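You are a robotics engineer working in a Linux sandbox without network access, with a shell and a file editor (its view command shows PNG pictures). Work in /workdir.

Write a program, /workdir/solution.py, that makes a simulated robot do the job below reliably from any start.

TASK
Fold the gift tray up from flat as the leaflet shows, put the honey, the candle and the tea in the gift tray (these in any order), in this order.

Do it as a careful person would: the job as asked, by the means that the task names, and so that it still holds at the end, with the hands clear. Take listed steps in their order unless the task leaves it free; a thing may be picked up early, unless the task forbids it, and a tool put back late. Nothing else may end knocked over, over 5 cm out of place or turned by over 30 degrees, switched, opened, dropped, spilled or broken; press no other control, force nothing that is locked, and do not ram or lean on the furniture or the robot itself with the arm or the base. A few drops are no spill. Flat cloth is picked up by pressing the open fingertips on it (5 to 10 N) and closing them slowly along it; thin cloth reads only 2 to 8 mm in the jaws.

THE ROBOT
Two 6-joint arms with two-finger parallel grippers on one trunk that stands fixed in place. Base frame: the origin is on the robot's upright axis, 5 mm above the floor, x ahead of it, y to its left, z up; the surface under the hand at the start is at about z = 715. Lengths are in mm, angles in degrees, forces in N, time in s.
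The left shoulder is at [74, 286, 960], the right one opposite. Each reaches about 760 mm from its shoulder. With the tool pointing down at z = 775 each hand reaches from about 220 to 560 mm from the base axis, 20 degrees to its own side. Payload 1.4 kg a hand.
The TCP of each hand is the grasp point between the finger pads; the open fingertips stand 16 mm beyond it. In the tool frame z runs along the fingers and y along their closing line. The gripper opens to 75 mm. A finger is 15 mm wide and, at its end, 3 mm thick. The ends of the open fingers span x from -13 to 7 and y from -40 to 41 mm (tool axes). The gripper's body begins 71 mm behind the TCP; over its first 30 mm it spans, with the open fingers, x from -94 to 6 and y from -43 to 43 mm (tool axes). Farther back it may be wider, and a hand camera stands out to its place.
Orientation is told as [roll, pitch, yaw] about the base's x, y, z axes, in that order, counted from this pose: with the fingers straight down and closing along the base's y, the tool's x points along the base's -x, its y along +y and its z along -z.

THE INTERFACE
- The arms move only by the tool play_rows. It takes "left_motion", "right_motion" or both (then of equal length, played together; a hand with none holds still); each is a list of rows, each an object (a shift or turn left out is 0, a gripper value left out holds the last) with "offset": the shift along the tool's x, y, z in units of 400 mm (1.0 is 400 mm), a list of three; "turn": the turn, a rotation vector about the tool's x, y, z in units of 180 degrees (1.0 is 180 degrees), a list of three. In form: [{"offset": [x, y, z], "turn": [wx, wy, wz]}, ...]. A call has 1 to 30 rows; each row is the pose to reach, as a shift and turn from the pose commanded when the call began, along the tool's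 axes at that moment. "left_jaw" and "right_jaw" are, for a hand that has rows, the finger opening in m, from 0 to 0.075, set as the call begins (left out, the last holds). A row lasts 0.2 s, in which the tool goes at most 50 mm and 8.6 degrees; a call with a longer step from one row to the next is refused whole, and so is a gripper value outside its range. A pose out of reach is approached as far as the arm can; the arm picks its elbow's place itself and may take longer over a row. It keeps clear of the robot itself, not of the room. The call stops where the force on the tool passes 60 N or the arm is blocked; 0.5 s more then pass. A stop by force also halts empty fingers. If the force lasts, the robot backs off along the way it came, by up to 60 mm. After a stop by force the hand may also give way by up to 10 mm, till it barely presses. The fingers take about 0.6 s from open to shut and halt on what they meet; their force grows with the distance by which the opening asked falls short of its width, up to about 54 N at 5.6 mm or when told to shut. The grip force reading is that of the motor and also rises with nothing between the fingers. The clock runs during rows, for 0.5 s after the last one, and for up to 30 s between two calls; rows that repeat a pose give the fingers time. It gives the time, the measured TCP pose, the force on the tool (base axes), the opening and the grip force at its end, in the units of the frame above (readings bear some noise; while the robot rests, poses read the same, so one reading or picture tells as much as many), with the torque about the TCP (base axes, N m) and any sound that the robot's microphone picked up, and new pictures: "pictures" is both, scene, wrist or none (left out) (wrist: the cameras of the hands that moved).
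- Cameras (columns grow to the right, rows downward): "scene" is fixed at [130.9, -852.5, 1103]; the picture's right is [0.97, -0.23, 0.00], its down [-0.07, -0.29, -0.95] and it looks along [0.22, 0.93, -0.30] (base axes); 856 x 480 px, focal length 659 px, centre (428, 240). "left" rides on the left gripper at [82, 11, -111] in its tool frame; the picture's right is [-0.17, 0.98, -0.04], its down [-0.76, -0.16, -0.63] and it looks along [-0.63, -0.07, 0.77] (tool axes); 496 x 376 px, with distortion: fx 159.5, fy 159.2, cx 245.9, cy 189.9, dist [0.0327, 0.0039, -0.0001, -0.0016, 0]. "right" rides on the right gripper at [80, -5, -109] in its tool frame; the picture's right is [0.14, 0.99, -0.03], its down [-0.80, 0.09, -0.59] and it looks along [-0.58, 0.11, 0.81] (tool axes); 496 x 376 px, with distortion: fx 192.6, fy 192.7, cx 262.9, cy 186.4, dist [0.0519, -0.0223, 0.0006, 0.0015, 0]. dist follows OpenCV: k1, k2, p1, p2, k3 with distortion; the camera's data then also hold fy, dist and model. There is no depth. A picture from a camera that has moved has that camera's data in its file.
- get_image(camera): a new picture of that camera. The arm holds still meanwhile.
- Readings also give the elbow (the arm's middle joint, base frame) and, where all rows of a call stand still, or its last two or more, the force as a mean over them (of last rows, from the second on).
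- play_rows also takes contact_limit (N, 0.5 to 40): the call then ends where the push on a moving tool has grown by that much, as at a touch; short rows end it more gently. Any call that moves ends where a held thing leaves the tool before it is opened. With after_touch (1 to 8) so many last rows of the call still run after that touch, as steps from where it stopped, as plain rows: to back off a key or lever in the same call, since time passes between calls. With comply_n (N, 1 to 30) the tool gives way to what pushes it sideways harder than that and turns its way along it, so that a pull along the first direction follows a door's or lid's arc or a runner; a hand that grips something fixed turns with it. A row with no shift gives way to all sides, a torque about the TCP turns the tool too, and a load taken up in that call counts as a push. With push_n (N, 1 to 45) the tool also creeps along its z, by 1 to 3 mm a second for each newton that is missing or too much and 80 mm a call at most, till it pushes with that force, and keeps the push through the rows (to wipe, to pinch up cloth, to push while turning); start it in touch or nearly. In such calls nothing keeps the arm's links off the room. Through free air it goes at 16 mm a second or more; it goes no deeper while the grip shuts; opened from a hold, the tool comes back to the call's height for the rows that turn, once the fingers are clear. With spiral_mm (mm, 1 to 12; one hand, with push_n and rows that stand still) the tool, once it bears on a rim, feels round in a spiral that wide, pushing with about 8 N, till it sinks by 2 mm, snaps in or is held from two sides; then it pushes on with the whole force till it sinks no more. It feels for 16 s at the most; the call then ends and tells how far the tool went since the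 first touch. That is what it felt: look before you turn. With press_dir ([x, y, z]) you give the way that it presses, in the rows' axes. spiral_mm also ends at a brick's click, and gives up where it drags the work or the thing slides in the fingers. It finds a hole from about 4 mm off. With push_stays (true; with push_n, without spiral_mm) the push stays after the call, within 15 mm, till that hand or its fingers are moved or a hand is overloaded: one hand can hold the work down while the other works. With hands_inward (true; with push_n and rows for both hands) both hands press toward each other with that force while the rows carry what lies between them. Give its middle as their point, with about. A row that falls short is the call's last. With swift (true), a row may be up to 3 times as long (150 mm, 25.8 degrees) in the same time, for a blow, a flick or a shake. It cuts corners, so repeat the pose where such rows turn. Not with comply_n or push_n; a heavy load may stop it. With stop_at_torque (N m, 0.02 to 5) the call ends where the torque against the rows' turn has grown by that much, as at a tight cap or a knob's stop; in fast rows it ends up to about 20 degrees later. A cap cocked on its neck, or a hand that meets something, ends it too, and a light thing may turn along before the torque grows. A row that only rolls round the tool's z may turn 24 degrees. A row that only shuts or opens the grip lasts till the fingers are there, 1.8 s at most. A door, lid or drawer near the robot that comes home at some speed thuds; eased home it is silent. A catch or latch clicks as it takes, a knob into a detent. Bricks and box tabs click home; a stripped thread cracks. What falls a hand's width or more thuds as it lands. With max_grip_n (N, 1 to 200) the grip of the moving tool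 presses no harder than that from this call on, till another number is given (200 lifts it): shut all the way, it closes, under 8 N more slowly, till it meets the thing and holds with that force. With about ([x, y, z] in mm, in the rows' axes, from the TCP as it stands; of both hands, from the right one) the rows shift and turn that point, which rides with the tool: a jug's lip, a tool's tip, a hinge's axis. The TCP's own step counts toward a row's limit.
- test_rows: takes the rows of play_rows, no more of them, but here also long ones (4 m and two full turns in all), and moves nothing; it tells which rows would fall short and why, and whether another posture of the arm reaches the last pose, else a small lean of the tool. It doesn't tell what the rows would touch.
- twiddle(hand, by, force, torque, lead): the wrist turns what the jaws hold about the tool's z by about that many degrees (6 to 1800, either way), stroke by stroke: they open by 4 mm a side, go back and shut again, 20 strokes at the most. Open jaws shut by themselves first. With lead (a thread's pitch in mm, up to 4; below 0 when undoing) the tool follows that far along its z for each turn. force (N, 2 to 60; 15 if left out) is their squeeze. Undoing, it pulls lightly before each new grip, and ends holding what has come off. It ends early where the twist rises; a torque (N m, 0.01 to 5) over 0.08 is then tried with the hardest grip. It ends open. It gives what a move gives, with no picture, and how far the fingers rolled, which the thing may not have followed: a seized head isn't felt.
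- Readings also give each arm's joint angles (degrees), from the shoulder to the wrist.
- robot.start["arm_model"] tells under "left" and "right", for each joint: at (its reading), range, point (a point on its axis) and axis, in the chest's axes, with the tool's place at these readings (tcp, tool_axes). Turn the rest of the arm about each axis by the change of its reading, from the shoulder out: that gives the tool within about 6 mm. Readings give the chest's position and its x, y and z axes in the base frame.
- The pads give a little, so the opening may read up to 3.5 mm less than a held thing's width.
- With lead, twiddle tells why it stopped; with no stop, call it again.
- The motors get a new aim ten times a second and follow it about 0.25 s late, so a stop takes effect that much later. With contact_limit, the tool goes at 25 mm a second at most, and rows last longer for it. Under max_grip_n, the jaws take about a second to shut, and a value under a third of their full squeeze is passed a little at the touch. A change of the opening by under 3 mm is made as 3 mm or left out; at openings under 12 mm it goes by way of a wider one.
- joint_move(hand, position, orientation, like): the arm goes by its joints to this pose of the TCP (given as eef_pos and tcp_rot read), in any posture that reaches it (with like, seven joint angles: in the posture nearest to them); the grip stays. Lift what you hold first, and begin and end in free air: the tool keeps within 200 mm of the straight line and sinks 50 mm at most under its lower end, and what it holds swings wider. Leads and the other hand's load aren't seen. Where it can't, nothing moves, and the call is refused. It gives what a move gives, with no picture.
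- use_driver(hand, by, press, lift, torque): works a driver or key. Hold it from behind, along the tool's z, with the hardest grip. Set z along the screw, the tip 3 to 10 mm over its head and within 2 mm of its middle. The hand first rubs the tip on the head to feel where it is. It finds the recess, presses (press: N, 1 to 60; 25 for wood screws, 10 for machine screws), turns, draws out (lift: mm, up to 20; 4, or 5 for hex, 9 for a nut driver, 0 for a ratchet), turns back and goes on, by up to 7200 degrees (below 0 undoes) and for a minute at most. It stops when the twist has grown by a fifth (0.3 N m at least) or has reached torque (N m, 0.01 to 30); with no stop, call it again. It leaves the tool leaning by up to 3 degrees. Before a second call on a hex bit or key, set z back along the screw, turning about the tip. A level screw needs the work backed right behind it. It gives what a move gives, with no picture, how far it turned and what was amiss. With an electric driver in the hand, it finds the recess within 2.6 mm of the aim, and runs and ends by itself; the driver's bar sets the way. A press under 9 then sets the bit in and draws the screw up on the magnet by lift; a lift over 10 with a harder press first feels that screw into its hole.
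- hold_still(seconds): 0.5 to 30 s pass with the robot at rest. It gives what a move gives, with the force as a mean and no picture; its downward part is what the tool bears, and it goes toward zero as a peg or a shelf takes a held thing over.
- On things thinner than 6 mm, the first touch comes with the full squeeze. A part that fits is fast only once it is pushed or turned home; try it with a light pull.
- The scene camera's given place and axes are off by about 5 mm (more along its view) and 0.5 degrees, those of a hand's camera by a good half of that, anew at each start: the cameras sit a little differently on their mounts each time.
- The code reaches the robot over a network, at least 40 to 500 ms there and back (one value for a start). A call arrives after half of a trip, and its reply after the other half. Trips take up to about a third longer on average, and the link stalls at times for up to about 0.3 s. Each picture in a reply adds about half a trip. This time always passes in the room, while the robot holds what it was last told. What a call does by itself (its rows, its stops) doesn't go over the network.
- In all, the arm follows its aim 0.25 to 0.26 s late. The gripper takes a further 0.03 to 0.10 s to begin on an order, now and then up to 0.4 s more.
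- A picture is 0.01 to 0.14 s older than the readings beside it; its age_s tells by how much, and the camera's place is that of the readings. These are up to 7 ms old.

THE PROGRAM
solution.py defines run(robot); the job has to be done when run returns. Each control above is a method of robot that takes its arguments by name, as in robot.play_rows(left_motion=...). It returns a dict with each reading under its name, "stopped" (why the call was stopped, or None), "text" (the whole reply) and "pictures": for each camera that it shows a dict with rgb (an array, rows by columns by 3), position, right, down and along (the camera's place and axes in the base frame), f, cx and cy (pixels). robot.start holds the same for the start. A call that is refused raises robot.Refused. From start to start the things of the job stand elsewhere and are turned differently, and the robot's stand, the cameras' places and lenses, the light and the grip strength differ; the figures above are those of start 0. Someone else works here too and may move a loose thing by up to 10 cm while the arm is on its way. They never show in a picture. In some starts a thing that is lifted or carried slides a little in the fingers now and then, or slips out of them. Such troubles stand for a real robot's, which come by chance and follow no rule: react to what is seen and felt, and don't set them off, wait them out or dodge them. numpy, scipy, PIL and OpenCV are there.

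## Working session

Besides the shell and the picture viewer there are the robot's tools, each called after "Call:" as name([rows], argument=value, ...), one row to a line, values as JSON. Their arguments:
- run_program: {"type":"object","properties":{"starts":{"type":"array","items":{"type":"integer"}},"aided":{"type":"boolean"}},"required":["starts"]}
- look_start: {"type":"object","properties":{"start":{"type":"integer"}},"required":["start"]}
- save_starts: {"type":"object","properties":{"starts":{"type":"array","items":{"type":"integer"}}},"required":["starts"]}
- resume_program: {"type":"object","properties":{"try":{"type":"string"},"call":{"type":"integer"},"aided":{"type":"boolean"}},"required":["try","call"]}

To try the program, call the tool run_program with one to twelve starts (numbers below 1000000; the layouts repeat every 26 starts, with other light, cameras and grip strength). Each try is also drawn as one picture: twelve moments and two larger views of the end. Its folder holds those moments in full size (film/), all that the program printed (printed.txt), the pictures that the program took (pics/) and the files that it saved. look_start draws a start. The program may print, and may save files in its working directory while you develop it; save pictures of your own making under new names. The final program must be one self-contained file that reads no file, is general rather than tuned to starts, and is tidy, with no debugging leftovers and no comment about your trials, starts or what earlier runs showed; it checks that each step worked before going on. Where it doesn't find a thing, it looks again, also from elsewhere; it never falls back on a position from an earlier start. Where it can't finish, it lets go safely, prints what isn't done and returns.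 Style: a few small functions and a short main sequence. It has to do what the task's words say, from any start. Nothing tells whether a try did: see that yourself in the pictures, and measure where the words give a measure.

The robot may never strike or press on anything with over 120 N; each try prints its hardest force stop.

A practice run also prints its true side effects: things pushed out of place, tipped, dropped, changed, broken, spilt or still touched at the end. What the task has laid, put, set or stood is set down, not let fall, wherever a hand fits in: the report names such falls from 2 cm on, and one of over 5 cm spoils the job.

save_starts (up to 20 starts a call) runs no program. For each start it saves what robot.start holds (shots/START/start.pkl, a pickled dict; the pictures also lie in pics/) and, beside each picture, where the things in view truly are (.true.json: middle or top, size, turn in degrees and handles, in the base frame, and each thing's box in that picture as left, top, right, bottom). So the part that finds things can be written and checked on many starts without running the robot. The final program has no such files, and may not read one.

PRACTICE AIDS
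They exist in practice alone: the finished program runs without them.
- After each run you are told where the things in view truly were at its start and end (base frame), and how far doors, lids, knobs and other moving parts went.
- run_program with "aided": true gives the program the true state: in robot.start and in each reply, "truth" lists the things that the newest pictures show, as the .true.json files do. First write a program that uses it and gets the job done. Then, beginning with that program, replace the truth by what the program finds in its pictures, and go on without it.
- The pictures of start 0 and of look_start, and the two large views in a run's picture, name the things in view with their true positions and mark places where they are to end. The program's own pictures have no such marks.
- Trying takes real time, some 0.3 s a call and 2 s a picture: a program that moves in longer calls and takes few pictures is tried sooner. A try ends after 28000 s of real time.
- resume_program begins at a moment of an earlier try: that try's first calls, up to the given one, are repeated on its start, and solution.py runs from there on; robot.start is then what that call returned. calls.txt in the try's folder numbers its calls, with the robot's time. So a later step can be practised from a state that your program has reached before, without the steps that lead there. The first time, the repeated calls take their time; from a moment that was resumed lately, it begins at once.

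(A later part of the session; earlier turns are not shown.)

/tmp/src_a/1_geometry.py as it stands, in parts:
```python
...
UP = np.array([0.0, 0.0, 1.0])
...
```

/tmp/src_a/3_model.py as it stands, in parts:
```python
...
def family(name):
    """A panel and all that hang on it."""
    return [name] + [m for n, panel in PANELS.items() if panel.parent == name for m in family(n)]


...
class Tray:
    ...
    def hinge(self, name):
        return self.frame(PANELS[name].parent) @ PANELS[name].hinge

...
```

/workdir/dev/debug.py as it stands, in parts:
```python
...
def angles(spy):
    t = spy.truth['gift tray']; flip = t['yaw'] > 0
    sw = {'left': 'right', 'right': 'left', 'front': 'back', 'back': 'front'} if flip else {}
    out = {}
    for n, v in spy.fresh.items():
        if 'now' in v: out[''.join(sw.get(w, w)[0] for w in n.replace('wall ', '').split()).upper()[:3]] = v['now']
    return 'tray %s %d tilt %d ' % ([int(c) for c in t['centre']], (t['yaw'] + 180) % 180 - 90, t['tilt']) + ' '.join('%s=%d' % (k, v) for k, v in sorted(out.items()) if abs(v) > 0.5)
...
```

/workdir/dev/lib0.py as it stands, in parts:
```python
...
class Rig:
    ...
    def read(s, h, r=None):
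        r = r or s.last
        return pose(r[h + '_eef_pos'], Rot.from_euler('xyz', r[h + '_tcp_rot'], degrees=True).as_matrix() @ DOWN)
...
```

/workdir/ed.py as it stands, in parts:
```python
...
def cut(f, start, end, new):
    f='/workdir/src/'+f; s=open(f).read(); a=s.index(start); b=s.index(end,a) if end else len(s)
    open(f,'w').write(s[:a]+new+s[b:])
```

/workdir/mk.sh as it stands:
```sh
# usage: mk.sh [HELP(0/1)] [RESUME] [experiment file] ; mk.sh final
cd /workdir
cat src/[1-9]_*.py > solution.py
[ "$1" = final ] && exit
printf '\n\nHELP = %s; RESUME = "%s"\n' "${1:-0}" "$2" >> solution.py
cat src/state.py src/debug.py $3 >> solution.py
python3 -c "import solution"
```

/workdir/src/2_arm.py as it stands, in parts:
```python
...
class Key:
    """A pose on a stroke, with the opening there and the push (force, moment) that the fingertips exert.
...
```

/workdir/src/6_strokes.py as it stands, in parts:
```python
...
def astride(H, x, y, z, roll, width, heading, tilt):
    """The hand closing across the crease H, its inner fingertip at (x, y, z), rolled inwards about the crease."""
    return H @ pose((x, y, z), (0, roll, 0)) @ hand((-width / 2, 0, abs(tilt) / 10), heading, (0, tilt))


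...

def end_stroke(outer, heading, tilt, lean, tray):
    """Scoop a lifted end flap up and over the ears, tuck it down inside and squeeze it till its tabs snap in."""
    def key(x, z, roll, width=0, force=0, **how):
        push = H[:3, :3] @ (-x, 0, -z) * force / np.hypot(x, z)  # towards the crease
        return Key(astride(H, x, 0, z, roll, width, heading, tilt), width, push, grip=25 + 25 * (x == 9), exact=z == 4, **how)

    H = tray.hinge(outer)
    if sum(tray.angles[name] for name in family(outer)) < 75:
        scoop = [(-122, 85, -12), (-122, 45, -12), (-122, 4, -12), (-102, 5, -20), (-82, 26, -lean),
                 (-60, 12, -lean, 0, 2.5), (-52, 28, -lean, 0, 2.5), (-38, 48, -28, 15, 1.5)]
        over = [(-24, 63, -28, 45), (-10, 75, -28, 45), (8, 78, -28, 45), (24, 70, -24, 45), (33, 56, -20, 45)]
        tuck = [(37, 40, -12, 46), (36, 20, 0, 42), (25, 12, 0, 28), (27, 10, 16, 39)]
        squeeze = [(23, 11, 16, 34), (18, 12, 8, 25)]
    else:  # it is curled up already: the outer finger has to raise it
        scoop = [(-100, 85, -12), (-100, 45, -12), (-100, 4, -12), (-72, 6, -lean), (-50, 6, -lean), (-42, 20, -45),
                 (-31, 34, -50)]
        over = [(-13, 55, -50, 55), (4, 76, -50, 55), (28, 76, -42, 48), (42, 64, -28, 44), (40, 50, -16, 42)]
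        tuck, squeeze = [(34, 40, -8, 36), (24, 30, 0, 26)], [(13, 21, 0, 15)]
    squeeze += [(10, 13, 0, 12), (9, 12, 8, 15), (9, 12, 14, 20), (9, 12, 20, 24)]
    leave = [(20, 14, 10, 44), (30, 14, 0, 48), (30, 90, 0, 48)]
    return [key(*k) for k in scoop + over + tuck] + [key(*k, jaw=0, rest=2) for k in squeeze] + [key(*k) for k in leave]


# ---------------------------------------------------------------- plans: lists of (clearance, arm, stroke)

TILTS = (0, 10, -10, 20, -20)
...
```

```bash
cd /workdir && cat src/8_pack.py src/5_bench.py; cat exp.py; cat e7.py
```

```text
# ---------------------------------------------------------------- packing

GRIPS = {"honey": 20, "candle": 20, "tea": 3}
BERTHS = [(-24, 56), (-24, -56), (24, 0)]


def pick_stroke(bench, name, heading, tilt, slack, _):
    """Take an item by its sides, a little below its top, and lift it."""
    item = bench.things[name]
    footing, height = item.footing(), np.ptp(item.corners()[:, 2])
    T = footing @ pose((0, 0, max(22, height - 22)), (0, 0, heading)) @ hand((0, 0, 0), 0, (tilt, 0)) @ pose((3, 0, 14))
    width = np.ptp(item.corners() @ T[:3, 1])
    wide, before = min(75, width + slack), T @ pose((0, 0, -45))
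    return [Key(raised(before, 40), wide), Key(before, wide, rest=0), Key(T, wide, exact=True),
            Key(raised(T, 80), width, grip=GRIPS[name], load=item.moved(inv(T) @ item.T))]


def put_stroke(held, spot, heading, tray):
    """Set the item of the key held down in the tray, press it lightly on the base and let go."""
    hold = inv(held.load.moved(held.T @ held.load.T).footing()) @ held.T
    T = tray.T @ pose((*spot, 3), (0, 0, heading + 90 - bearing(hold[:3, 1]))) @ hold
    width, wide, shut = held.width, min(75, held.width + 16), dict(jaw=held.jaw, grip=held.grip, load=held.load)
    return [Key(raised(T, 75), width, **shut), Key(raised(T, 40), width, rest=0, **shut),
            Key(raised(T, 16), width, exact=True, **shut), Key(raised(T, -2), width, -2 * UP, speed=25, rest=2, **shut),
            Key(raised(T, -2), wide, rest=3), Key(raised(T, 30), wide, rest=0, speed=40), Key(raised(T, 80), wide)]


def plan_pick(bench, name):
    item = bench.things[name]
    any_way = item.radius and item.T[2, 2] > 0.5
    options = []
    for arm, heading, tilt, slack in product(bench.arms, range(0, 360, 15 if any_way else 90), (0, -15, 15, -30, -40, -50), (34, 18)):
        width = np.ptp(item.corners() @ (item.footing() @ pose(turn=(0, 0, heading)))[:3, 1])
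        cost = abs(tilt) / 100 + width / 50 - slack / 80 + distance(arm.foot, item.T) / 2000
        options += [(cost, arm, partial(pick_stroke, bench, name, heading, tilt, slack))] * int(width < 62)
    return bench.choose(options, bench.tray, [name])


def plan_put(bench, arm, held):
    shifts = [(0, 0), (10, 0), (-10, 0), (0, 8), (0, -8), (0, 25), (0, -25), (48, 0), (-48, 0)]
    options = [(norm(shift) / 80, arm, partial(put_stroke, held, np.add(berth, shift), heading))
               for berth, shift, heading in product(BERTHS, shifts, range(-135, 136, 15))]
    return bench.choose(options, bench.tray)[2]


def refit(bench, view, name):
    """Refit an item to the view; if it is not where it was thought to be, it has gone astray."""
    item = bench.things.pop(name)
    fitted, error = fit_item([item_evidence(view, bench.things.values(), bench.tray)], item, False)
    if error < 0.15 and distance(item.T, fitted.T) < 18:
        bench.things[name] = fitted
    else:
        bench.astray[name] = item


def round_up(bench):
    """Find the items that have gone astray, looking first where they were last."""
    for name, item in list(bench.astray.items()):
        arm = min(bench.arms, key=lambda arm: distance(arm.foot, item.T))
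        bench.park(bench.other(arm))
        inspect(bench, arm)
        views = [bench.view(arm.name)]
        for heading, aside in ((30, 40), (-30, -40)):
            bench.hover(arm, np.r_[item.T[:2, 3] + (0, aside), bench.tray.T[2, 3]], 170, heading)
            views.append(bench.view(arm.name))
        bench.things[name] = search(bench, item, views, False)
        del bench.astray[name]


def take(bench, name):
    """Pick an item up; gives the arm and the keys that it went through."""
    clearance, arm, stroke = plan_pick(bench, name)
    if clearance < 0:
        raise Setback("there is no room to take the " + name)
    bench.park(bench.other(arm))
    bench.release(arm)
    bench.travel(arm, stroke(bench.tray)[0])
    refit(bench, bench.view(arm.name, near=bench.things[name]), name)
    if bench.astray:
        raise Setback("the %s has moved" % name)
    keys = stroke(bench.tray)
    bench.astray[name] = bench.things.pop(name)
    arm.follow(keys[:-1])
    keys[-1].jaw = arm.close_on(keys[-1])
    arm.follow(keys[-1:])
    if arm.squeeze < 0.5:
        raise Setback("the %s is not in the jaws" % name)
    return arm, keys


def carry(bench, name):
    """Take one item to the tray and see that it, and all that were there, are in it."""
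    arm, pick = take(bench, name)
    held = pick[-1]
    try:
        bench.travel(arm, plan_put(bench, arm, held)(bench.tray)[0])
        track(bench, arm, load=held.load)
        put = plan_put(bench, arm, held)(bench.tray)
        bench.travel(arm, put[0])
    except Setback:
        bench.astray[name] = held.load.moved(arm.here() @ held.load.T)
        if arm.squeeze > 0.5:  # set it back where it stood
            bench.travel(arm, held)
            arm.follow([Key(pick[-2].T, held.jaw, grip=held.grip)] + pick[-2::-1])
        raise
    arm.follow(put[1:4])
    bench.astray[name] = held.load.moved(raised(put[3].T, 2) @ held.load.T)
    arm.follow(put[4:])
    bench.things[name] = bench.astray.pop(name)
    inspect(bench, arm)
    view = bench.view(arm.name)
    for packed in [name for name in GRIPS if name not in unpacked(bench)]:
        refit(bench, view, packed)


def unpacked(bench):
    def inside(item):
        return (np.abs(apply(inv(bench.tray.T), item.T[:3, 3])[:2]) < (54, 82)).all()

    return [name for name in GRIPS if name in bench.astray or not inside(bench.things[name])]


def pack_next(bench):
    round_up(bench)
    if unpacked(bench):
        carry(bench, max(unpacked(bench), key=lambda name: plan_pick(bench, name)[0]))


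def pack(bench):
    with suppress(Setback):
        centre(bench)
    repeat(bench, partial(pack_next, bench), lambda: not unpacked(bench), 12, "put all three items in the tray")


# ---------------------------------------------------------------- the workplace

CUBE = np.array(list(product((1, -1), repeat=3)))
TIGHT = 0.25  # a clearance under this is worth some trouble to avoid


def rest_pose(arm):
    return hand((290, 345 * arm.side, 930), 0)


def towards_foot(arm, T, lean):
    """A lean of the wrist towards the arm's own foot, which lengthens the reach."""
    way = (arm.foot - T)[:2, 3]
    return lean * way / norm(way)


class Bench:
    """The robot and what it knows of the things on the table."""

    def __init__(self, robot):
        self.robot, self.arms = robot, []
        self.arms += [Arm(robot, name, self.arms) for name in ENDS]
        self.tray, self.things = Tray(pose((380, 0, 720))), {}
        self.tabs = {end + " outer": 0 for end in ENDS}  # how many have clicked into their slots
        self.astray = {}  # items that are no longer where they were last seen
        self.unseen = None  # the arm and panel of a stroke whose outcome has not been looked at
        self.brink = None  # an upright plane behind which there surely is table

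    def other(self, arm):
        return self.arms[arm is self.arms[0]]

    def clearance(self, arm, keys, tray, skip, rival):
        """How safely the arm passes these keys: 0 is barely, 1 is with ease. skip names what it may touch."""
        aims = [(arm.strained(key), key.width) for key in keys if key.push.any()]
        score = min([arm.margin(key.T) for key in keys] + [arm.margin(T) + 5 for T, _ in aims]) / 8
        if score < 0:
            return score - 5
        passed = [arm.balls(key.T, key.width, key.load) for key in keys]
        met = passed[-1:] if keys[-1].push.any() else passed  # a holding hand is in place before the other one comes
        A, B = np.vstack(met + [arm.balls(*aim) for aim in aims]), np.vstack(passed)
        scores = [1, score, (TRUNK.gap(A) - 10) / 20, ((B[:, 2] - B[:, 3])[B[:, 3] > 4].min() - tray.T[2, 3]) / 8,
                  ((cdist(A[:, :3], rival[:, :3]) - A[:, 3:] - rival[:, 3]).min() - 10) / 20]
        scores += [(thing.gap(B) - 2) / 15 for name, thing in self.things.items() if name not in skip]
        self.why = scores + [min([9] + [(panel.gap(B) + 3) / 8 for panel in tray.solids(skip)])]
        return min(self.why)

    def choose(self, options, tray, skip=(), rival=None):
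        """The best of (cost, arm, stroke) as (clearance, arm, stroke); a stroke gives the keys for a tray.

        The other arm is taken to be at rest unless rival gives its balls.
        """
        best, choice = -np.inf, None
        resting = {self.other(arm): arm.balls(rest_pose(arm), 0) for arm in self.arms}
        for cost, arm, stroke in sorted(options, key=lambda option: option[0]):
            if 1 - cost <= best:
                break
            clearance = self.clearance(arm, stroke(tray), tray, skip, resting[arm] if rival is None else rival)
            merit = clearance - cost - 0.3 * (clearance < TIGHT) - (clearance < 0)
            if merit > best:
                best, choice = merit, (clearance, arm, stroke)
        return choice

    def travel(self, arm, key, skip=()):
        """Go to the key by the joints, by a higher way if the straight one is tight."""
        def track(*stops):
            path = []
            for a, b in zip(stops, stops[1:]):
                n = 1 + int(np.abs((b - a) / (3.5, 3.5, 4, 4, 4, 6)).max())
                path += list(np.linspace(a, b, n + 1)[1:])
            return path[:-1] + [end + share * (([start] + path)[-2] - end) for share in (0.4, 0.1, 0, 0)]

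        def higher(q, angle):
            return np.clip(q + (0, -angle, 0, angle, 0, 0), arm.limits[:, 0] + 5, arm.limits[:, 1] - 5)

        def ease(path):
            return self.clearance(arm, [Key(arm.tip(q), key.width, load=key.load) for q in path], self.tray, skip, rival)

        start, end, other = arm.goal, arm.joints(key.T), self.other(arm)
        rival, home = other.balls(other.target(), other.width), arm.joints(rest_pose(arm))
        routes = [track(start, end)] + [track(start, higher(start, a), *via, higher(end, a), end)
                                        for via in ([], [home]) for a in (8, 16, 26)]
        enough = min(0.8, ease([start, end]) - 0.1)
        route = next((r for r in routes if ease(r) >= enough), None) or max(routes, key=ease)
        arm.trim = np.zeros(6)
        arm.play([(q, np.zeros(6)) for q in route], key)

    def release(self, arm):
        """Take the hand off the tray if it is holding it down."""
        if arm.push.any():
            self.send_home(self.other(arm))
            arm.follow([Key(arm.target()), Key(raised(arm.target(), 90), speed=100)])

    def send_home(self, arm):
        if steps(arm.target(), rest_pose(arm), 20, 10) > 1:
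            self.travel(arm, Key(rest_pose(arm)))

    def park(self, arm):
        self.release(arm)
        self.send_home(arm)

    def recover(self):
        """After a stop: let go, rise clear and take up a known pose again."""
        for arm in self.arms:
            if arm.adrift:
                arm.let_go(self.tray.T[2, 3] + 110)

    def view(self, camera, picture=None, near=None, load=None):
        """What a camera sees now (or saw in picture), with the hands and their load masked."""
        picture = picture or self.robot.get_image(camera=camera)["pictures"][camera]
        T, covers = camera_pose(picture), []
        for arm in self.arms:
            B = arm.balls(arm.here(), arm.width, load if arm.name == camera else None)
            P = B[:, None, :3] + (1.1 * B[:, None, 3:] + 1.5) * (CUBE @ arm.here()[:3, :3].T)
            parts = np.split(P, (13, 26, 38, 41, 43, 45, 51))
            if arm.name == camera:
                T = arm.eye(arm.q, arm.error)
                del parts[4]
            covers += [np.vstack(part) for part in parts if len(part)]
        return View(picture, T, covers, self.tops(near))

    def tops(self, near=None):
        """Where the table is to be expected: round the tray, or round the item near."""
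        if near:
            return [Solid(pose((*near.T[:2, 3], self.tray.T[2, 3])), (0, 0, 0), 130).corners()]
        return [Solid(self.tray.T, (140, 290, 0)).corners()]

    def tray_evidence(self, view):
        bodies = [thing.corners() for thing in self.things.values()]
        return Evidence(view, view.red, bodies, bodies, ramp(blur(view.yellow + view.green, 3), 0.5, 0.7))

    def hover(self, arm, point, height, heading=0, lean=(0, 0)):
        """Bring the arm's camera over a point, as nearly as it can at this height, heading and lean."""
        def stroke(turn, tilt, extra, _):
            T = hand(point, heading + turn, lean + towards_foot(arm, pose(point), tilt))
            return [Key(raised(pose((*towards_foot(arm, T, 2.5 * tilt), 0)) @ T, height + extra))]

        other = self.other(arm)
        options = [(abs(turn) / 150 + tilt / 80 + extra / 250, arm, partial(stroke, turn, tilt, extra))
                   for turn, tilt, extra in product((0, 25, -25, 50, -50), (0, 10, 20, 30, 45), (0, 40, 90))]
        self.release(arm)
        clearance, _, best = self.choose(options, self.tray, (), other.balls(other.target(), other.width))
        if clearance < 0:
            raise Setback("there is no room for the %s hand to look" % arm.name)
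        self.travel(arm, best(self.tray)[0])



def experiment(b):
    for i in range(2):
        work(b, plan_end, 'left outer')
        if sum(a.clicks for a in b.arms): break
# end strokes in hinge coordinates: e7.py run from to
exec(open('env2.py').read())
import re
d=rundir(sys.argv[1]); a0,a1=map(int,sys.argv[2:4]); D={x['n']:x for x in pickle.load(open(d+'/data.pkl','rb'))}; R=pickle.load(open(d+'/record.pkl','rb')); b=thaw(None,R[-1]['state']); on=None; skip=int(sys.argv[4]) if len(sys.argv)>4 else 0; upto=int(sys.argv[5]) if len(sys.argv)>5 else 99
for l in open(d+'/log.txt'):
    m=re.match(r'\s*[.#](\d+)',l)
    if not m or not a0<=int(m.group(1))<=a1: continue
    n=int(m.group(1))
    if 'PLAN' in l:
        m=re.search(r"end_stroke \['(\w+)(.*)",l); on=m and m.group(1); k=None
        if on: print(n,on,m.group(2)[8:])
    elif on and 'TEXT' in l: print('   ',l[10:60].strip())
    elif on and l.startswith('   .') and l.split()[1]==on[0]:
        x=D[n]; a=b.arms[x['side']<0]; a.q,a.goal,a.push=x['q'],x['goal'],x['push']; H=inv(Tray(x['tray']).hinge(on+' outer')); T=H@a.here(); G=H@a.target()
        if k is None and G[0,3]<-60 and G[2,3]<12: k=0
        if k is None or (k==0 and G[0,3]<-95): continue
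        k+=1
        tips=sorted((apply(T,(0,s*x['w']/2,0)) for s in (1,-1)),key=lambda p:-p[0]); A=dict(re.findall(r'([A-Z]+)=(-?\d+)',l)); E=on[0].upper(); F=H[:3,:3]@x['F']; e=(T-G)[:3,3]
        if skip<k<=upto: print(' %d in%d,%d out%d,%d e%d,%d F%d,%d'%(n,*np.round([*tips[0][::2],*tips[1][::2],*e[::2],*F[::2]])),'/'.join(A.get(E+c,'0') for c in 'OTI'),'/'.join(A.get(c,'0') for c in ('FW','BW',E+'FE',E+'BE')))
```

```bash
cd /workdir && cat src/3_model.py src/debug.py src/state.py; cat lg.sh lw.sh le.sh ls.sh
```

```text
# ---------------------------------------------------------------- the things

def crease(angle, reach, z=0):
    """A hinge's frame: y along the crease, the panel lying towards -x."""
    return pose(turn=(0, 0, angle)) @ pose((-reach, 0, z))


class Panel:
    """A piece of the blank: the panel it hangs on, its hinge, its outline and which of its edges are cut."""

    def __init__(self, parent, hinge, outline, cuts):
        self.parent, self.hinge = parent, hinge
        self.corners = np.array([(x, y, z) for x, y in outline for z in (-1.5, 1.5)])
        self.cuts = []
        for i in cuts:
            face = self.corners[2 * i:2 * i + 4]
            normal = np.cross(face[2] - face[0], UP)
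            self.cuts.append((face, normal * np.sign(normal @ (face[0] - self.corners.mean(0)))))


def blank():
    """The panels round the base; the tray's x points to the back wall and its y to the left end."""
    def strip(length, near, far):
        return [(0, near), (-length, far), (-length, -far), (0, -near)]

    ear = np.array([(0, 51.8), (-38, 48.8), (-63.4, 35.5), (-63.4, 5), (0, 2)])
    panels = {wall: Panel(None, crease(angle, 66.5, 1.5), strip(53.5, 100, 100), [1]) for wall, angle in zip(WALLS, (0, 180))}
    for end, s in ENDS.items():
        panels[end + " front ear"] = Panel("front wall", crease(-90 * s, 100), ear * (1, -s), [0, 1, 2])
        panels[end + " back ear"] = Panel("back wall", crease(90 * s, 100), ear * (1, s), [0, 1, 2])
        panels[end + " outer"] = Panel(None, crease(-90 * s, 103.3, 1.5), strip(53, 67.5, 67.5), [0, 2])
        panels[end + " top"] = Panel(end + " outer", crease(0, 53), strip(6.9, 64, 64), [])
        panels[end + " inner"] = Panel(end + " top", crease(0, 6.9), strip(52.2, 64, 61.5), [0, 1, 2])
    return panels


WALLS = ("front wall", "back wall")
ENDS = {"left": 1, "right": -1}
PANELS = blank()
BASE = np.array(list(product((-66.5, 66.5), (-103.3, 103.3), (3,))))
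SLOT = np.array(list(product((21, 49), (95, 99.5), (3,))))
HALF_HEART = np.array([(x, y, 3) for x, y in [(13.5, 0), (18.1, 5.4), (20.3, 10), (20.4, 16), (16.5, 23.7),
                                              (11.6, 26.9), (5.9, 27.9), (-2, 25.3), (-10.4, 18.4), (-28.3, 0)]])


def family(name):
    """A panel and all that hang on it."""
    return [name] + [m for n, panel in PANELS.items() if panel.parent == name for m in family(n)]


class Solid:
    """A box about the origin of T; radius rounds it out sideways, so that a thin one is a cylinder."""

    def __init__(self, T, half, radius=0):
        self.T, self.half, self.radius = T, np.array(half, float), radius

    def moved(self, T):
        return Solid(T, self.half, self.radius)

    def footing(self):
        """The level frame under its middle; its y axis is level however it lies."""
        return pose((*self.T[:2, 3], self.corners()[:, 2].min()), (0, 0, bearing(self.T[:3, 1]) - 90))

    def postures(self, footing):
        """The ways it may lie there, upright first."""
        turned = [self.moved(pose(turn=turn)) for turn in ((0, 0, 0), (0, 90, 0))]
        turned += [] if self.radius else [Solid(np.eye(4), self.half[[0, 2, 1]])]
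        return [solid.moved(footing @ inv(solid.footing()) @ solid.T) for solid in turned]

    def gap(self, balls):
        def outside(d):
            return norm(np.maximum(d, 0), axis=1) + np.minimum(d.max(1), 0)

        d = np.abs((balls[:, :3] - self.T[:3, 3]) @ self.T[:3, :3]) - self.half
        return (outside(np.c_[outside(d[:, :2]) - self.radius, d[:, 2]]) - balls[:, 3]).min()

    def corners(self):
        angles = np.arange(9, 360, 18)
        ring = np.c_[cos(angles), sin(angles), 0 * angles]
        ring = ring * self.radius + np.sign(ring) * self.half
        return apply(self.T, np.vstack([ring + UP * self.half, ring - UP * self.half]))


def box_round(T, points):
    return Solid(T @ pose((points.min(0) + points.max(0)) / 2), np.ptp(points, axis=0) / 2)


TRUNK = Solid(pose((-14, 0, 812)), (186, 425, 33))


class Tray:
    """The pose of the base and the angle of each crease. facing tells which way round the printed heart lies."""

    def __init__(self, T, angles=None, facing=1):
        self.T, self.angles, self.facing = T, angles or dict.fromkeys(PANELS, 0.0), facing

    def moved(self, T):
        return Tray(T, dict(self.angles), self.facing)

    def bent(self, angles):
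        return Tray(self.T, {**self.angles, **angles}, self.facing)

    def standing(self):
        return [wall for wall in WALLS if self.angles[wall] > 52]

    def hinge(self, name):
        return self.frame(PANELS[name].parent) @ PANELS[name].hinge

    def frame(self, name):
        return self.T if name is None else self.hinge(name) @ pose(turn=(0, self.angles[name], 0))

    def rim(self, names=PANELS):
        """Points along the edges of the named panels."""
        return np.vstack([apply(self.frame(n), np.vstack(np.linspace(PANELS[n].corners[:-2:2], PANELS[n].corners[2::2], 9)))
                          for n in names])

    def solids(self, skip=(), above=8):
        frames = [(self.frame(name), panel.corners) for name, panel in PANELS.items() if name not in skip]
        return [box_round(T, P) for T, P in frames if apply(T, P)[:, 2].max() > self.T[2, 3] + above]

    def shapes(self, eye):
        """(convex patch, how red it is) as seen from eye, from the lowest to the highest."""
        shapes = [(BASE, 1)] + [(HALF_HEART * (self.facing, s, 1), 0) for s in (1, -1)]
        shapes += [(SLOT * (a, b, 1), 0.3) for a, b in product((1, -1), repeat=2)]
        shapes = [(apply(self.T, P), value) for P, value in shapes]
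        frames = [(self.frame(name), panel) for name, panel in PANELS.items()]
        for T, panel in sorted(frames, key=lambda f: apply(f[0], f[1].corners)[:, 2].max()):
            shapes.append((apply(T, panel.corners), 1))
            seen_from = (eye - T[:3, 3]) @ T[:3, :3]
            shapes += [(apply(T, face), 0) for face, normal in panel.cuts if normal @ (seen_from - face[0]) > 0]
        return shapes



LOG = open('log.txt', 'w'); OUT = print
def print(*a, **k): OUT(*a, **k, file=LOG, flush=True)
class Spy:
    def __init__(s, robot):
        s.robot = robot; s.start = robot.start; s.Refused = robot.Refused; s.n = 0; s.truth = {}; s.note(robot.start)
    def note(s, r):
        s.truth.update({t['name'].replace('gift tray ', ''): t for t in r.get('truth') or []}); s.last = r; s.time = r.get('time', getattr(s, 'time', 0))
        for line in r.get('text', '').split('\n'):
            if not line.startswith(('time', 'left_', 'right_', 'chest', 'taken', 'left joints', 'right joints', 'stops so far')): print('#%d TEXT' % s.n, line)
    def __getattr__(s, name):
        def call(**kw):
            s.n += 1; r = getattr(s.robot, name)(**kw); s.note(r); return r
        return call
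def wrap(name, after=None, before=None, owner=None):
    f = getattr(owner, name) if owner else globals()[name]
    def g(*a, **k):
        x = before(*a, **k) if before else None; r = None
        try:
            r = f(*a, **k); return r
        finally:
            if after: after(r, x, *a, **k)
    setattr(owner, name, g) if owner else globals().__setitem__(name, g)
RECORD = []
def on_view(r, x, b, camera, picture=None, near=None, load=None):
    p = b.robot.last['pictures'][camera]; cv2.imwrite('v%04d.png' % b.robot.n, np.ascontiguousarray(p['rgb'][..., ::-1]))
    RECORD.append(dict(n=b.robot.n, camera=camera, picture={k: v for k, v in p.items() if k != 'rgb'}, state=freeze(b), truth=dict(b.robot.truth), load=load and vars(load), by=[f.name for f in traceback.extract_stack()[-6:] if f.name not in ('g', 'on_view')]))
def on_track(r, x, b, arm, worked=None, load=None):
    T = b.robot.truth; RECORD[-1]['worked'] = worked
    if not T: return print('#%d track' % b.robot.n, P(b.tray.T), ' '.join('%s=%d' % (short(n), a) for n, a in b.tray.angles.items() if a))
    print('#%d track' % b.robot.n, tray_report(b.tray, T)); t = true_tray(T); t.T = GAUGE @ t.T
    if HELP and (distance(t.T, b.tray.T) > 10 or max(abs(t.angles[n] - b.tray.angles[n]) for n in PANELS if 'top' not in n and 'inner' not in n) > 12): print('#%d BAD' % b.robot.n); b.tray = t
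def on_survey(r, x, b):
    T = b.robot.truth
    for a in b.arms: print('error', a.error)
    if T:
        print('#%d survey' % b.robot.n, tray_report(b.tray, T), b.tray.facing * true_tray(T).facing)
        GAUGE[:3, 3] = (b.tray.T - true_tray(T).T)[:3, 3]
        for n in GRIPS:
            if n in b.things: print('  ', item_report(b.things[n], T, n))
def on_refit(r, x, b, view, name):
    RECORD[-1]['item'] = name; print('#%d refit' % b.robot.n, name in b.things, item_report({**b.things, **b.astray}[name], b.robot.truth, name))
def on_round(r, x, b):
    for n in x: print('#%d found' % b.robot.n, n in b.things and item_report(b.things[n], b.robot.truth, n), n in b.things and b.things[n].T[2, 2])
def on_perform(b, plan, worked=None):
    print('#%d t%d PLAN' % (b.robot.n, b.robot.time), ' + '.join('%.1f %s %s %s' % (c, a.name[0], s.func.__name__, [x for x in s.args if np.size(x) < 4]) for c, a, s in plan))
DATA = []
def on_play(r, x, arm, track, key=None):
    DATA.append(dict(n=arm.robot.n, side=arm.side, q=arm.q, cmd=inverse(arm.side, arm.sent), goal=arm.goal, motor=arm.motor, push=arm.push, sense=arm.sense, F=arm.reply.get(arm.name + '_mean force', arm.reply[arm.name + '_force']), M=arm.reply[arm.name + '_torque'], J=arm.reply[arm.name + '_joint angles'], w=arm.width, tray=BENCH[0].tray.T))
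    W = inv(BENCH[0].tray.T); p, g = (W @ arm.here())[:3, 3], (W @ arm.target())[:3, 3]; T = arm.robot.truth
    print('   .%d' % arm.robot.n, arm.name[0], p.round().astype(int), 'err', (p - g).round().astype(int), 'F', (W[:3, :3] @ arm.reply[arm.name + '_force']).round().astype(int), 'w', arm.width, 'g', arm.reply[arm.name + '_gripper_force'],
          P(true_tray(T).T) + (' z%d tilt%d ' % (dz, T['gift tray']['tilt']) if abs(dz := (GAUGE @ true_tray(T).T - BENCH[0].tray.T)[2, 3]) > 4 or T['gift tray']['tilt'] > 1 else ' ') + ' '.join('%s=%d' % (short(n), a) for n, a in true_tray(T).angles.items() if abs(a) > 1) + ''.join(' %s=%s' % (n[0].upper(), ','.join('%d' % round(v) for v in [*apply(W @ GAUGE, T[n]['centre']) - (0, 0, T[n]['size'][2] / 2), T[n]['tilt']])) for n in GRIPS if n in T and min(BENCH[0].tabs.values()) > 1) if 'gift tray' in T else '')
STEPS = []
def on_step(b, *a):
    STEPS.append((a[-1], round(b.tray.angles.get(a[-1], 0) / 8)))
    if HELP and a[-1] != 'pack' and STEPS.count(STEPS[-1]) > 3 + 2 * ('outer' in a[-1]): raise RuntimeError('stuck')
    pickle.dump((freeze(b), b.robot.n, b.robot.truth), open('s%d.pkl' % b.robot.n, 'wb')); print('#%d t%d STEP' % (b.robot.n, b.robot.time), a[-1])
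wrap('view', on_view, owner=Bench); wrap('track', on_track); wrap('survey', on_survey); wrap('refit', on_refit); wrap('perform', before=on_perform); wrap('play', on_play, owner=Arm)
wrap('work', before=on_step); wrap('pack_next', before=lambda b: on_step(b, 'pack')); wrap('round_up', on_round, lambda b: list(b.astray))
wrap('calibrate', lambda r, x, b, s: print('cal %d rms %.2f' % (len(s), r)))
BENCH = []; wrap('__init__', lambda r, x, b, robot: BENCH.append(b), owner=Bench)
main = run
def run(robot):
    spy = Spy(robot); t0 = time.process_time()
    try:
        if RESUME:
            d, spy.n, truth = pickle.load(open('/workdir/runs/%s.pkl' % RESUME, 'rb')); spy.truth = {**truth, **spy.truth}
            def init(b, robot):
                vars(b).update(vars(thaw(robot, d))); BENCH.append(b)
                for a in b.arms: a.note(robot.start)
            Bench.__init__ = init
        experiment(Bench(spy)) if 'experiment' in globals() else main(spy)
    except Exception:
        print(traceback.format_exc())
    pickle.dump(RECORD, open('record.pkl', 'wb')); pickle.dump(DATA, open('data.pkl', 'wb')); print('END calls', spy.n, 'time', spy.time, 'cpu %d' % (time.process_time() - t0))
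    OUT(''.join([l[:150].rstrip() + '\n' for l in open('log.txt') if l.startswith(('Trying', 'Done', 'Not done', 'END')) or 'BAD' in l or 'Error' in l][-8:]))

import pickle, traceback, time, copy
np.set_printoptions(precision=1, suppress=True, linewidth=220)
GAUGE = np.eye(4)
def freeze(b):
    b.gauge = GAUGE
    return copy.deepcopy(dict(arms=[{k: v for k, v in vars(a).items() if k not in ('robot', 'reply', 'pair')} for a in b.arms], tray=vars(b.tray), things={n: vars(t) for n, t in b.things.items()}, astray={n: vars(t) for n, t in b.astray.items()},
                rest={k: v for k, v in vars(b).items() if k not in ('robot', 'arms', 'tray', 'things', 'astray', 'unseen')}))
def build(c, d):
    o = c.__new__(c); vars(o).update(copy.deepcopy(d)); return o
def thaw(robot, d):
    b = build(Bench, d['rest']); b.robot = robot; b.unseen = None; b.arms = [build(Arm, a) for a in d['arms']]; b.tray = build(Tray, d['tray']); b.things = {n: build(Solid, t) for n, t in d['things'].items()}
    b.astray = {n: build(Solid, t) for n, t in d.get('astray', {}).items()}; vars(b).setdefault('tabs', {'left outer': 2 * (b.tray.angles['left outer'] > 80), 'right outer': 2 * (b.tray.angles['right outer'] > 80)})
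    b.tray = b.tray.bent({n: 90 for n in PANELS if b.tabs.get(n.split()[0] + ' outer', 0) > 1})
    for a in b.arms: a.robot = robot; a.pair = b.arms
    GAUGE[:] = getattr(b, 'gauge', np.eye(4))
    return b
def true_tray(T):
    t = T['gift tray']; flip = t['yaw'] > 0
    sw = {'left': 'right', 'right': 'left', 'front': 'back', 'back': 'front'} if flip else {}
    sw.update(outer='outer wall', top='wall top', inner='inner wall')
    return Tray(pose(np.array(t['centre']) - [0, 0, 1.5], (0, 0, (t['yaw'] + 180) % 180 - 90)), {n: T.get(' '.join(sw.get(w, w) for w in n.split()), {'now': 0})['now'] for n in PANELS}, 1 - 2 * flip)
def true_item(T, n):
    t = T[n]; h = np.array(t['size']) / 2; F = pose(t['centre'], (0, 0, t['yaw']))
    return Solid(F, h) if n == 'tea' else Solid(F, (0, 0, h[2]), h[0])
def short(n): return ''.join(w[0] for w in n.split()).upper()
def P(T): return '(%d,%d,%d)' % (T[0, 3], T[1, 3], round(bearing(T[:3, 0])))
def tray_report(tray, T):
    t = true_tray(T); D = inv(GAUGE @ t.T) @ tray.T
    return '%s d%s %.1f tilt%d ' % (P(t.T), D[:3, 3], bearing(D[:3, 0]), T['gift tray']['tilt']) + ' '.join('%s=%d%+d' % (short(n), a, round(tray.angles[n] - a)) for n, a in t.angles.items() if abs(a) > 1 or abs(tray.angles[n]) > 1)
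def item_report(s, T, n):
    if n not in T: return '%s %s %s r%d' % (n, P(s.T), s.half * 2, s.radius)
    t = true_item(T, n)
    return '%s %s d%s size%s r%.1f yaw%d tilt%d' % (n, P(t.T), (s.T - GAUGE @ t.T)[:3, 3], 2 * (s.half - t.half), s.radius - t.radius, (bearing(s.T[:3, 0]) - bearing(t.T[:3, 0]) + 90) % 180 - 90 if n == 'tea' else 0, T[n]['tilt'])
# usage: lg.sh run from to  (prints log lines between call numbers, dropping unchanged angles)
python3 - "$@" <<'P'
import sys,glob,re
f=sorted(glob.glob('/workdir/runs/%s*/log.txt'%sys.argv[1].replace('.','_start')))[0]; a,b=int(sys.argv[2]),int(sys.argv[3]); last={}; n=0
for l in open(f):
    if 'stops so far' in l: continue
    l=l.rstrip().replace('np.int64','').replace('np.float64','').replace('array',''); m=re.match(r'\s*[.#](\d+)',l)
    if m: n=int(m.group(1))
    if l.startswith('   .'):
        def r(m):
            k,v=m.groups(); same=last.get(k)==v; last[k]=v; return '' if same else m.group(0)
        l=re.sub(r' ([A-Z]+)=([-,\d]+)',r,l)
    elif ' track ' in l: l=re.sub(r' [A-Z]+=-?\d+[+-][0-3]\b','',l)
    if a<=n<=b: print(re.sub(r' +',' ',l).replace('[ ','[')[:190])
P
sh lg.sh "$@" | awk '{ if ($1 ~ /^\./) { if (match($0,/F \[[-0-9]+ [-0-9]+ (1[2-9]|[2-9][0-9])\]/) || $0 ~ /[A-Z]=/) print } else if ($0 !~ /STEP/) print }'
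sh lg.sh "$@" | grep -E "[LR][OTI]=|PLAN|TEXT|BAD|Trying|Done|END" | grep -v track | sed -E 's/ g [0-9.]+//; s/ \([-0-9,]+\)//; s/ w ([0-9]+)\.[0-9]/ w\1/; s/ err / /; s/_stroke//g; s/ [lr] \[/ [/' | cut -c1-130
sh lg.sh "$@" | grep -v "^ \." | grep -v STEP | awk '/PLAN/{print; n=0; next} / track /{ if ($0 ~ /[A-Z]=/) print; next} {print}' | sed -E 's/ tilt0//; s/_stroke//g; s/np.float64//; s/array//' | cut -c1-140
```

```bash
cd /workdir && cat > /tmp/p.py <<'E'
exec(open('ed.py').read())
cut('6_strokes.py','def end_stroke','# ---------------------------------------------------------------- plans','''def end_stroke(outer, heading, tilt, lean, tray):
    """Scoop a lifted end flap up and over the ears, tuck it down inside and squeeze it till its tabs snap in."""
    def key(x, z, roll, width=0, force=0, down=0, **how):
        push = H[:3, :3] @ (-x, 0, -z) * force / np.hypot(x, z) - down * UP  # force is towards the crease
        return Key(astride(H, x, 0, z, roll, width, heading, tilt), width, push, exact=z == 4, **how)

    H = tray.hinge(outer)
    if sum(tray.angles[name] for name in family(outer)) < 75:
        scoop = [(-122, 85, -12), (-122, 45, -12), (-122, 4, -12), (-102, 5, -20), (-82, 26, -lean),
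                 (-60, 12, -lean, 0, 2.5), (-52, 28, -lean, 0, 2.5), (-38, 48, -28, 15, 1.5)]
        over = [(-24, 63, -28, 45), (-10, 75, -28, 45), (8, 78, -28, 45), (24, 70, -24, 45), (33, 56, -20, 45)]
        tuck = [(37, 40, -12, 46), (36, 20, 0, 42), (25, 12, 0, 28), (27, 10, 16, 39)]
        squeeze = [(23, 11, 16, 34), (18, 12, 8, 25)]
    else:  # it is curled up already: the outer finger has to raise it
        scoop = [(-100, 85, -12), (-100, 45, -12), (-100, 4, -12), (-72, 6, -lean), (-50, 6, -lean), (-42, 20, -45),
                 (-31, 34, -50)]
        over = [(-13, 55, -50, 55), (4, 76, -50, 55), (28, 76, -42, 48), (42, 64, -28, 44), (40, 50, -16, 42)]
        tuck, squeeze = [(34, 40, -8, 36), (26, 28, 0, 30), (21, 18, 0, 26)], []
    squeeze += [(10, 16, 0, 12), (9, 10, 2, 13, 0, 18), (9, 8, 4, 14, 0, 34), (9, 12, 8, 15), (9, 12, 14, 20), (9, 12, 20, 24)]
    leave = [(20, 14, 10, 44), (30, 14, 0, 48), (30, 90, 0, 48)]
    return ([key(*k) for k in scoop + over + tuck] + [key(*k, jaw=0, grip=22, rest=2) for k in squeeze]
            + [key(*k) for k in leave])


''')
E
python3 /tmp/p.py; cat ed.py; sed -n '/^def end_stroke/,/^TILTS/p' src/6_strokes.py | tail -8; sh mk.sh 0 070_start2/s440 exp.py
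```

```text
def sub(f, old, new, count=1):
    f='/workdir/src/'+f; s=open(f).read()
    assert old in s, (f, old[:60])
    open(f,'w').write(s.replace(old,new) if count==0 else s.replace(old,new,count))
def cut(f, start, end, new):
    f='/workdir/src/'+f; s=open(f).read(); a=s.index(start); b=s.index(end,a) if end else len(s)
    open(f,'w').write(s[:a]+new+s[b:])
    leave = [(20, 14, 10, 44), (30, 14, 0, 48), (30, 90, 0, 48)]
    return ([key(*k) for k in scoop + over + tuck] + [key(*k, jaw=0, grip=22, rest=2) for k in squeeze]
            + [key(*k) for k in leave])


# ---------------------------------------------------------------- plans: lists of (clearance, arm, stroke)

TILTS = (0, 10, -10, 20, -20)
```

Call:
resume_program(try="070_start2", call=440, aided=true)

```text
start 2: the program ran to its end; ended at 977 s after 35 calls; force stops 0; side effects: gift left roll is still touched; gift left inner is still touched; picture: runs/072_start2/film.png
truly, at the start (base frame, mm): gift tray middle [343.0, -14.0, 728.0], turned -92.0 degrees; honey middle [445.0, 285.0, 755.0], turned 118.0 degrees; gift tray inside top [347.0, -14.0, 729.0], turned -92.0 degrees; candle middle [506.0, -313.0, 760.0], turned -24.0 degrees; tea middle [322.0, -303.0, 766.0], turned -93.0 degrees; gift tray front wall middle [250.0, -11.0, 728.0], turned to 0.0 degrees (shut 90.0, open 0.0); gift tray left front ear middle [255.0, 118.0, 728.0], turned to 0.0 degrees (shut 90.0, open 0.0); gift tray left outer wall middle [347.0, 116.0, 728.0], turned to 0.0 degrees (shut 90.0, open 0.0); gift tray left wall top middle [347.0, 146.0, 728.0], turned to 0.0 degrees (shut 90.0, open 0.0); gift tray left inner wall middle [348.0, 175.0, 728.0], turned to 0.0 degrees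 (shut 90.0, open 0.0); gift tray right inner wall middle [338.0, -203.0, 728.0], turned to 0.0 degrees (shut 90.0, open 0.0); gift tray right wall top middle [339.0, -174.0, 728.0], turned to 0.0 degrees (shut 90.0, open 0.0); gift tray back wall middle [436.0, -17.0, 728.0], turned to 0.0 degrees (shut 90.0, open 0.0); gift tray left back ear middle [438.0, 113.0, 728.0], turned to 0.0 degrees (shut 90.0, open 0.0); gift tray right outer wall middle [339.0, -144.0, 728.0], turned to 0.0 degrees (shut 90.0, open 0.0); gift tray right front ear middle [248.0, -141.0, 728.0], turned to 0.0 degrees (shut 90.0, open 0.0)
truly, at the end (base frame, mm): gift tray middle [296.0, 247.0, 837.0], turned -91.0 degrees; honey middle [445.0, 285.0, 755.0], turned 118.0 degrees; gift tray left inner wall middle [297.0, 337.0, 939.0], turned to 152.9 degrees (shut 90.0, open 0.0); gift tray left outer wall middle [297.0, 342.0, 924.0], turned to 20.8 degrees (shut 90.0, open 0.0); gift tray left wall top middle [298.0, 357.0, 949.0], turned to -1.1 degrees (shut 90.0, open 0.0); gift tray left front ear middle [257.0, 311.0, 921.0], turned to 86.9 degrees (shut 90.0, open 0.0); gift tray left back ear middle [335.0, 311.0, 921.0], turned to 84.6 degrees (shut 90.0, open 0.0); gift tray front wall middle [226.0, 232.0, 857.0], turned to 85.2 degrees (shut 90.0, open 0.0); gift tray back wall middle [363.0, 229.0, 858.0], turned to 87.1 degrees (shut 90.0, open 0.0); gift tray right inner wall middle [293.0, 88.0, 737.0], turned to 5.5 degrees (shut 90.0, open 0.0); gift tray right back ear middle [334.0, 142.0, 788.0], turned to 65.8 degrees (shut 90.0, open 0.0); gift tray right wall top middle [293.0, 116.0, 747.0], turned to 1.1 degrees (shut 90.0, open 0.0); gift tray right outer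 wall middle [294.0, 142.0, 761.0], turned to 11.8 degrees (shut 90.0, open 0.0); gift tray right front ear middle [252.0, 144.0, 789.0], turned to 67.0 degrees (shut 90.0, open 0.0); leaflet middle [624.0, 22.0, 846.0], turned -85.0 degrees
truly, parts that move: gift tray front wall turns from 90 (shut) to 0 (open) degrees: 0 at the start, 0 to 91 on the way, 85.2 at the end; gift tray left front ear turns from 90 (shut) to 0 (open) degrees: 0 at the start, 0 to 90 on the way, 86.9 at the end; gift tray left outer wall turns from 90 (shut) to 0 (open) degrees: 0 at the start, 0 to 90.5 on the way, 20.8 at the end; gift tray left wall top turns from 90 (shut) to 0 (open) degrees: 0 at the start, -15.9 to 66.4 on the way, -1.1 at the end; gift tray left inner wall turns from 90 (shut) to 0 (open) degrees: 0 at the start, 0 to 152.9 on the way, 152.9 at the end; gift tray right inner wall turns from 90 (shut) to 0 (open) degrees: 0 at the start, 0 to 9.7 on the way, 5.5 at the end; gift tray right wall top turns from 90 (shut) to 0 (open) degrees: 0 at the start, 0 to 3 on the way, 1.1 at the end; gift tray back wall turns from 90 (shut) to 0 (open) degrees: 0 at the start, 0 to 89.6 on the way, 87.1 at the end
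END calls 475 time 976.5 cpu 7
```

```bash
cd /workdir && python3 e7.py 072 440 480; python3 e7.py 071 440 480 6
```

```text
440 left  90, 0, 28]
 448 in-73,4 out-73,4 e-1,-2 F1,1 18/36/65 91/89/86/81
 449 in-50,4 out-50,4 e0,-2 F-2,1 17/36/65 91/89/86/81
 450 in-46,15 out-46,15 e-4,-5 F-1,1 27/36/64 90/88/86/81
 451 in-35,28 out-35,28 e-4,-6 F-1,-2 43/36/64 90/86/87/83
 452 in-15,50 out-51,8 e-3,-5 F-1,-3 71/36/64 90/84/88/86
 453 in2,72 out-33,30 e-2,-4 F-1,-3 43/36/65 89/84/86/81
 454 in26,76 out-10,44 e-3,0 F-2,-1 74/36/65 89/82/88/86
 455 in39,65 out0,44 e-3,1 F-3,3 87/36/65 89/82/89/89
 456 in37,52 out-3,41 e-3,2 F-3,2 83/37/65 89/82/89/88
 457 in34,41 out-2,36 e0,1 F-2,1 85/44/75 89/82/89/88
 458 in27,33 out-3,32 e1,4 F-2,2 86/50/89 89/82/89/88
 459 in22,19 out-4,19 e2,1 F1,2 88/54/101 89/83/89/89
 460 in9,16 out0,16 e1,0 F2,2 90/58/121 89/83/89/90
 461 in13,18 out4,18 e6,7 F-1,26 90/59/119 89/83/89/90
 462 in13,15 out4,16 e6,7 F-1,40 90/60/118 89/83/89/90
 463 in10,16 out0,17 e4,4 F-3,0 90/62/117 89/83/90/90
 464 in10,16 out-3,18 e4,2 F-7,2 90/64/115 89/83/90/90
 465 in10,16 out-6,20 e4,2 F-8,3 90/66/113 89/83/90/90
 466 in27,9 out-17,15 e7,-6 F5,-2 88/54/101 89/83/89/89
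 467 in34,12 out-13,12 e5,-2 F3,-2 87/51/95 89/83/89/89
 468 in45,64 out-4,61 e15,-28 F4,-13 76/31/90 89/83/88/87
 469 in52,86 out7,87 e9,-42 F3,-19 78/-15/133 89/84/88/87
470 left  90, 0, 28]
440 left  90, 0, 28]
 455 in24,77 out-12,44 e-4,1 F-3,-1 73/36/65 89/82/88/86
 456 in39,66 out0,45 e-3,2 F-3,1 88/36/65 89/82/89/89
 457 in38,52 out-4,40 e-3,1 F-3,2 82/37/66 89/82/89/88
 458 in33,41 out-3,36 e-1,1 F-2,2 84/44/75 89/82/89/88
 459 in23,35 out-2,35 e-1,5 F-3,4 86/51/89 89/82/89/89
 460 in8,29 out0,29 e-2,8 F0,6 90/59/119 89/82/90/90
 461 in8,28 out-1,28 e0,15 F2,12 90/59/120 89/83/89/90
 462 in10,28 out0,29 e4,16 F-6,8 90/63/116 89/83/90/90
 463 in10,28 out-2,30 e5,14 F-7,7 90/67/112 89/83/90/90
 464 in9,27 out-3,31 e5,13 F-9,7 90/70/109 89/83/90/90
 465 in24,13 out-19,20 e4,-1 F4,-1 88/56/100 89/83/89/89
 466 in31,15 out-17,15 e1,1 F2,0 87/55/94 89/83/89/89
 467 in32,90 out-17,89 e1,0 F0,-2 51/38/69 89/83/87/82
 468 in22,129 out22,129 e2,0 F0,-2 51/38/69 89/83/87/82
469 left  90, 0, 28]
```

```bash
cd /workdir && python3 e7.py 066.3 300 470 | head -60; python3 e7.py 066.2 330 370
```

```text
310 left  90, 0, 42]
 331 in-86,24 out-86,24 e-4,-2 F1,0 1/42/1 85/82/86/82
 332 in-60,11 out-60,11 e0,-1 F-3,2 2/56/3 85/82/86/82
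 333 in-55,22 out-55,22 e-4,-6 F-5,-2 14/55/2 85/82/86/82
 334 in-43,42 out-56,36 e-5,-6 F-4,-2 39/49/2 85/82/86/82
 335 in-31,55 out-71,36 e-7,-7 F-1,-2 53/45/2 85/82/86/82
 336 in-16,69 out-56,49 e-7,-5 F-2,-2 62/46/2 85/82/86/84
 337 in3,72 out-37,52 e-6,-5 F-3,-1 76/47/2 85/82/87/87
 338 in21,68 out-19,50 e-3,-2 F-3,-1 90/50/3 85/82/90/91
 339 in27,58 out-15,43 e-6,2 F-3,4 90/68/6 85/82/92/92
 340 in31,46 out-12,37 e-5,7 F-3,6 90/90/10 85/85/94/93
 341 in37,30 out-5,30 e1,10 F-3,6 90/99/25 86/86/91/91
 342 in26,18 out-3,18 e1,6 F1,5 90/99/48 86/86/91/91
 343 in29,9 out-8,20 e2,-1 F-2,1 90/98/53 86/86/90/90
 344 in10,14 out-9,20 e-6,2 F0,2 90/68/109 86/86/90/90
 345 in8,17 out-3,18 e-3,4 F-1,2 90/60/119 86/86/90/90
 346 in7,17 out-2,17 e-1,4 F1,2 90/60/119 86/86/90/90
 347 in8,16 out-2,17 e1,3 F-5,3 90/68/111 86/86/90/90
    heard: click, click
 348 in8,15 out-5,17 e2,2 F-6,3 90/79/100 86/86/90/90
 349 in8,14 out-8,19 e3,0 F-8,3 90/86/94 86/86/90/90
 350 in14,13 out-26,20 e-2,-1 F2,-1 89/85/94 87/87/89/89
 351 in15,12 out-19,13 e-2,-2 F1,-1 89/85/94 87/87/89/89
 352 in16,89 out-18,89 e-2,-1 F0,-2 89/85/94 87/87/89/89
 353 in21,126 out21,126 e1,-2 F-1,-2 89/85/94 87/87/89/89
396 right  -90, 20, 35]
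 414 in-91,19 out-91,19 e-8,-8 F-1,0 0/38/2 89/88/85/86
 415 in-60,14 out-60,14 e1,0 F-5,2 2/60/7 89/88/85/86
 416 in-58,23 out-58,23 e-5,-7 F-4,-3 11/56/5 89/88/85/86
 417 in-50,39 out-64,33 e-11,-10 F-3,-2 31/47/2 89/88/85/86
 418 in-39,51 out-80,33 e-15,-12 F-2,-3 47/41/2 89/88/86/86
 419 in-20,67 out-60,48 e-9,-9 F-3,-2 65/41/2 89/88/88/87
 420 in-1,72 out-41,52 e-8,-7 F-3,0 79/41/2 89/88/88/88
 421 in16,68 out-25,51 e-7,-3 F-4,2 90/49/3 89/88/90/90
 422 in22,57 out-20,43 e-10,0 F-6,4 90/78/7 89/88/90/90
 423 in39,46 out-5,36 e3,4 F-4,3 90/95/8 89/88/90/90
 424 in41,32 out-1,31 e5,9 F-3,5 90/100/22 89/88/90/90
 425 in26,26 out-2,26 e1,12 F-1,8 90/99/44 89/88/90/90
 426 in30,11 out-8,21 e3,-1 F-5,1 90/99/53 89/88/90/90
 427 in10,17 out-7,22 e-6,2 F2,0 90/68/111 89/88/90/90
 428 in9,19 out-3,21 e-3,5 F1,1 90/60/119 89/88/90/90
 429 in8,20 out-1,20 e-1,5 F3,1 90/60/119 89/88/90/90
 430 in9,18 out-2,19 e1,3 F-7,3 90/70/109 89/88/90/90
    heard: click, click
 431 in9,17 out-5,20 e2,2 F-9,2 90/81/99 89/88/90/90
 432 in9,18 out-7,24 e2,3 F-10,3 90/87/92 89/88/90/90
 433 in13,14 out-26,21 e-3,-2 F4,-1 89/86/93 89/88/89/89
 434 in15,12 out-21,12 e-4,-4 F4,0 89/86/93 89/88/89/89
 435 in16,90 out-19,90 e-2,-2 F0,-1 89/86/93 89/88/89/89
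 436 in18,126 out18,126 e-3,-3 F-5,-1 89/86/93 89/89/89/89
367 left  90, -10, 35]
```

```bash
cd /workdir && cat > /tmp/p.py <<'E'
exec(open('ed.py').read())
cut('6_strokes.py','        over = [(-13, 55','# ---------------------------------------------------------------- plans','''        over = [(-13, 55, -50, 55), (4, 76, -50, 55), (28, 76, -42, 48), (28, 64, -40, 30)]
        tuck = [(21, 56, -30, 20, 0, 3), (19, 47, -15, 17, 0, 8), (18, 38, 0, 17, 0, 10), (25, 32, 0, 28), (24, 14, 0, 28)]
        squeeze = []
    squeeze += [(10, 13, 0, 12), (9, 12, 8, 15), (9, 12, 14, 20), (9, 12, 20, 24)]
    leave = [(20, 14, 10, 44), (60, 20, -4, 75), (64, 36, -15, 75), (62, 110, -15, 75)]
    return ([key(*k) for k in scoop + over + tuck] + [key(*k, jaw=0, grip=30, rest=2) for k in squeeze]
            + [key(*k) for k in leave])


''')
E
python3 /tmp/p.py; sh mk.sh 0 070_start2/s440 exp.py
```

```text
(no output)
```

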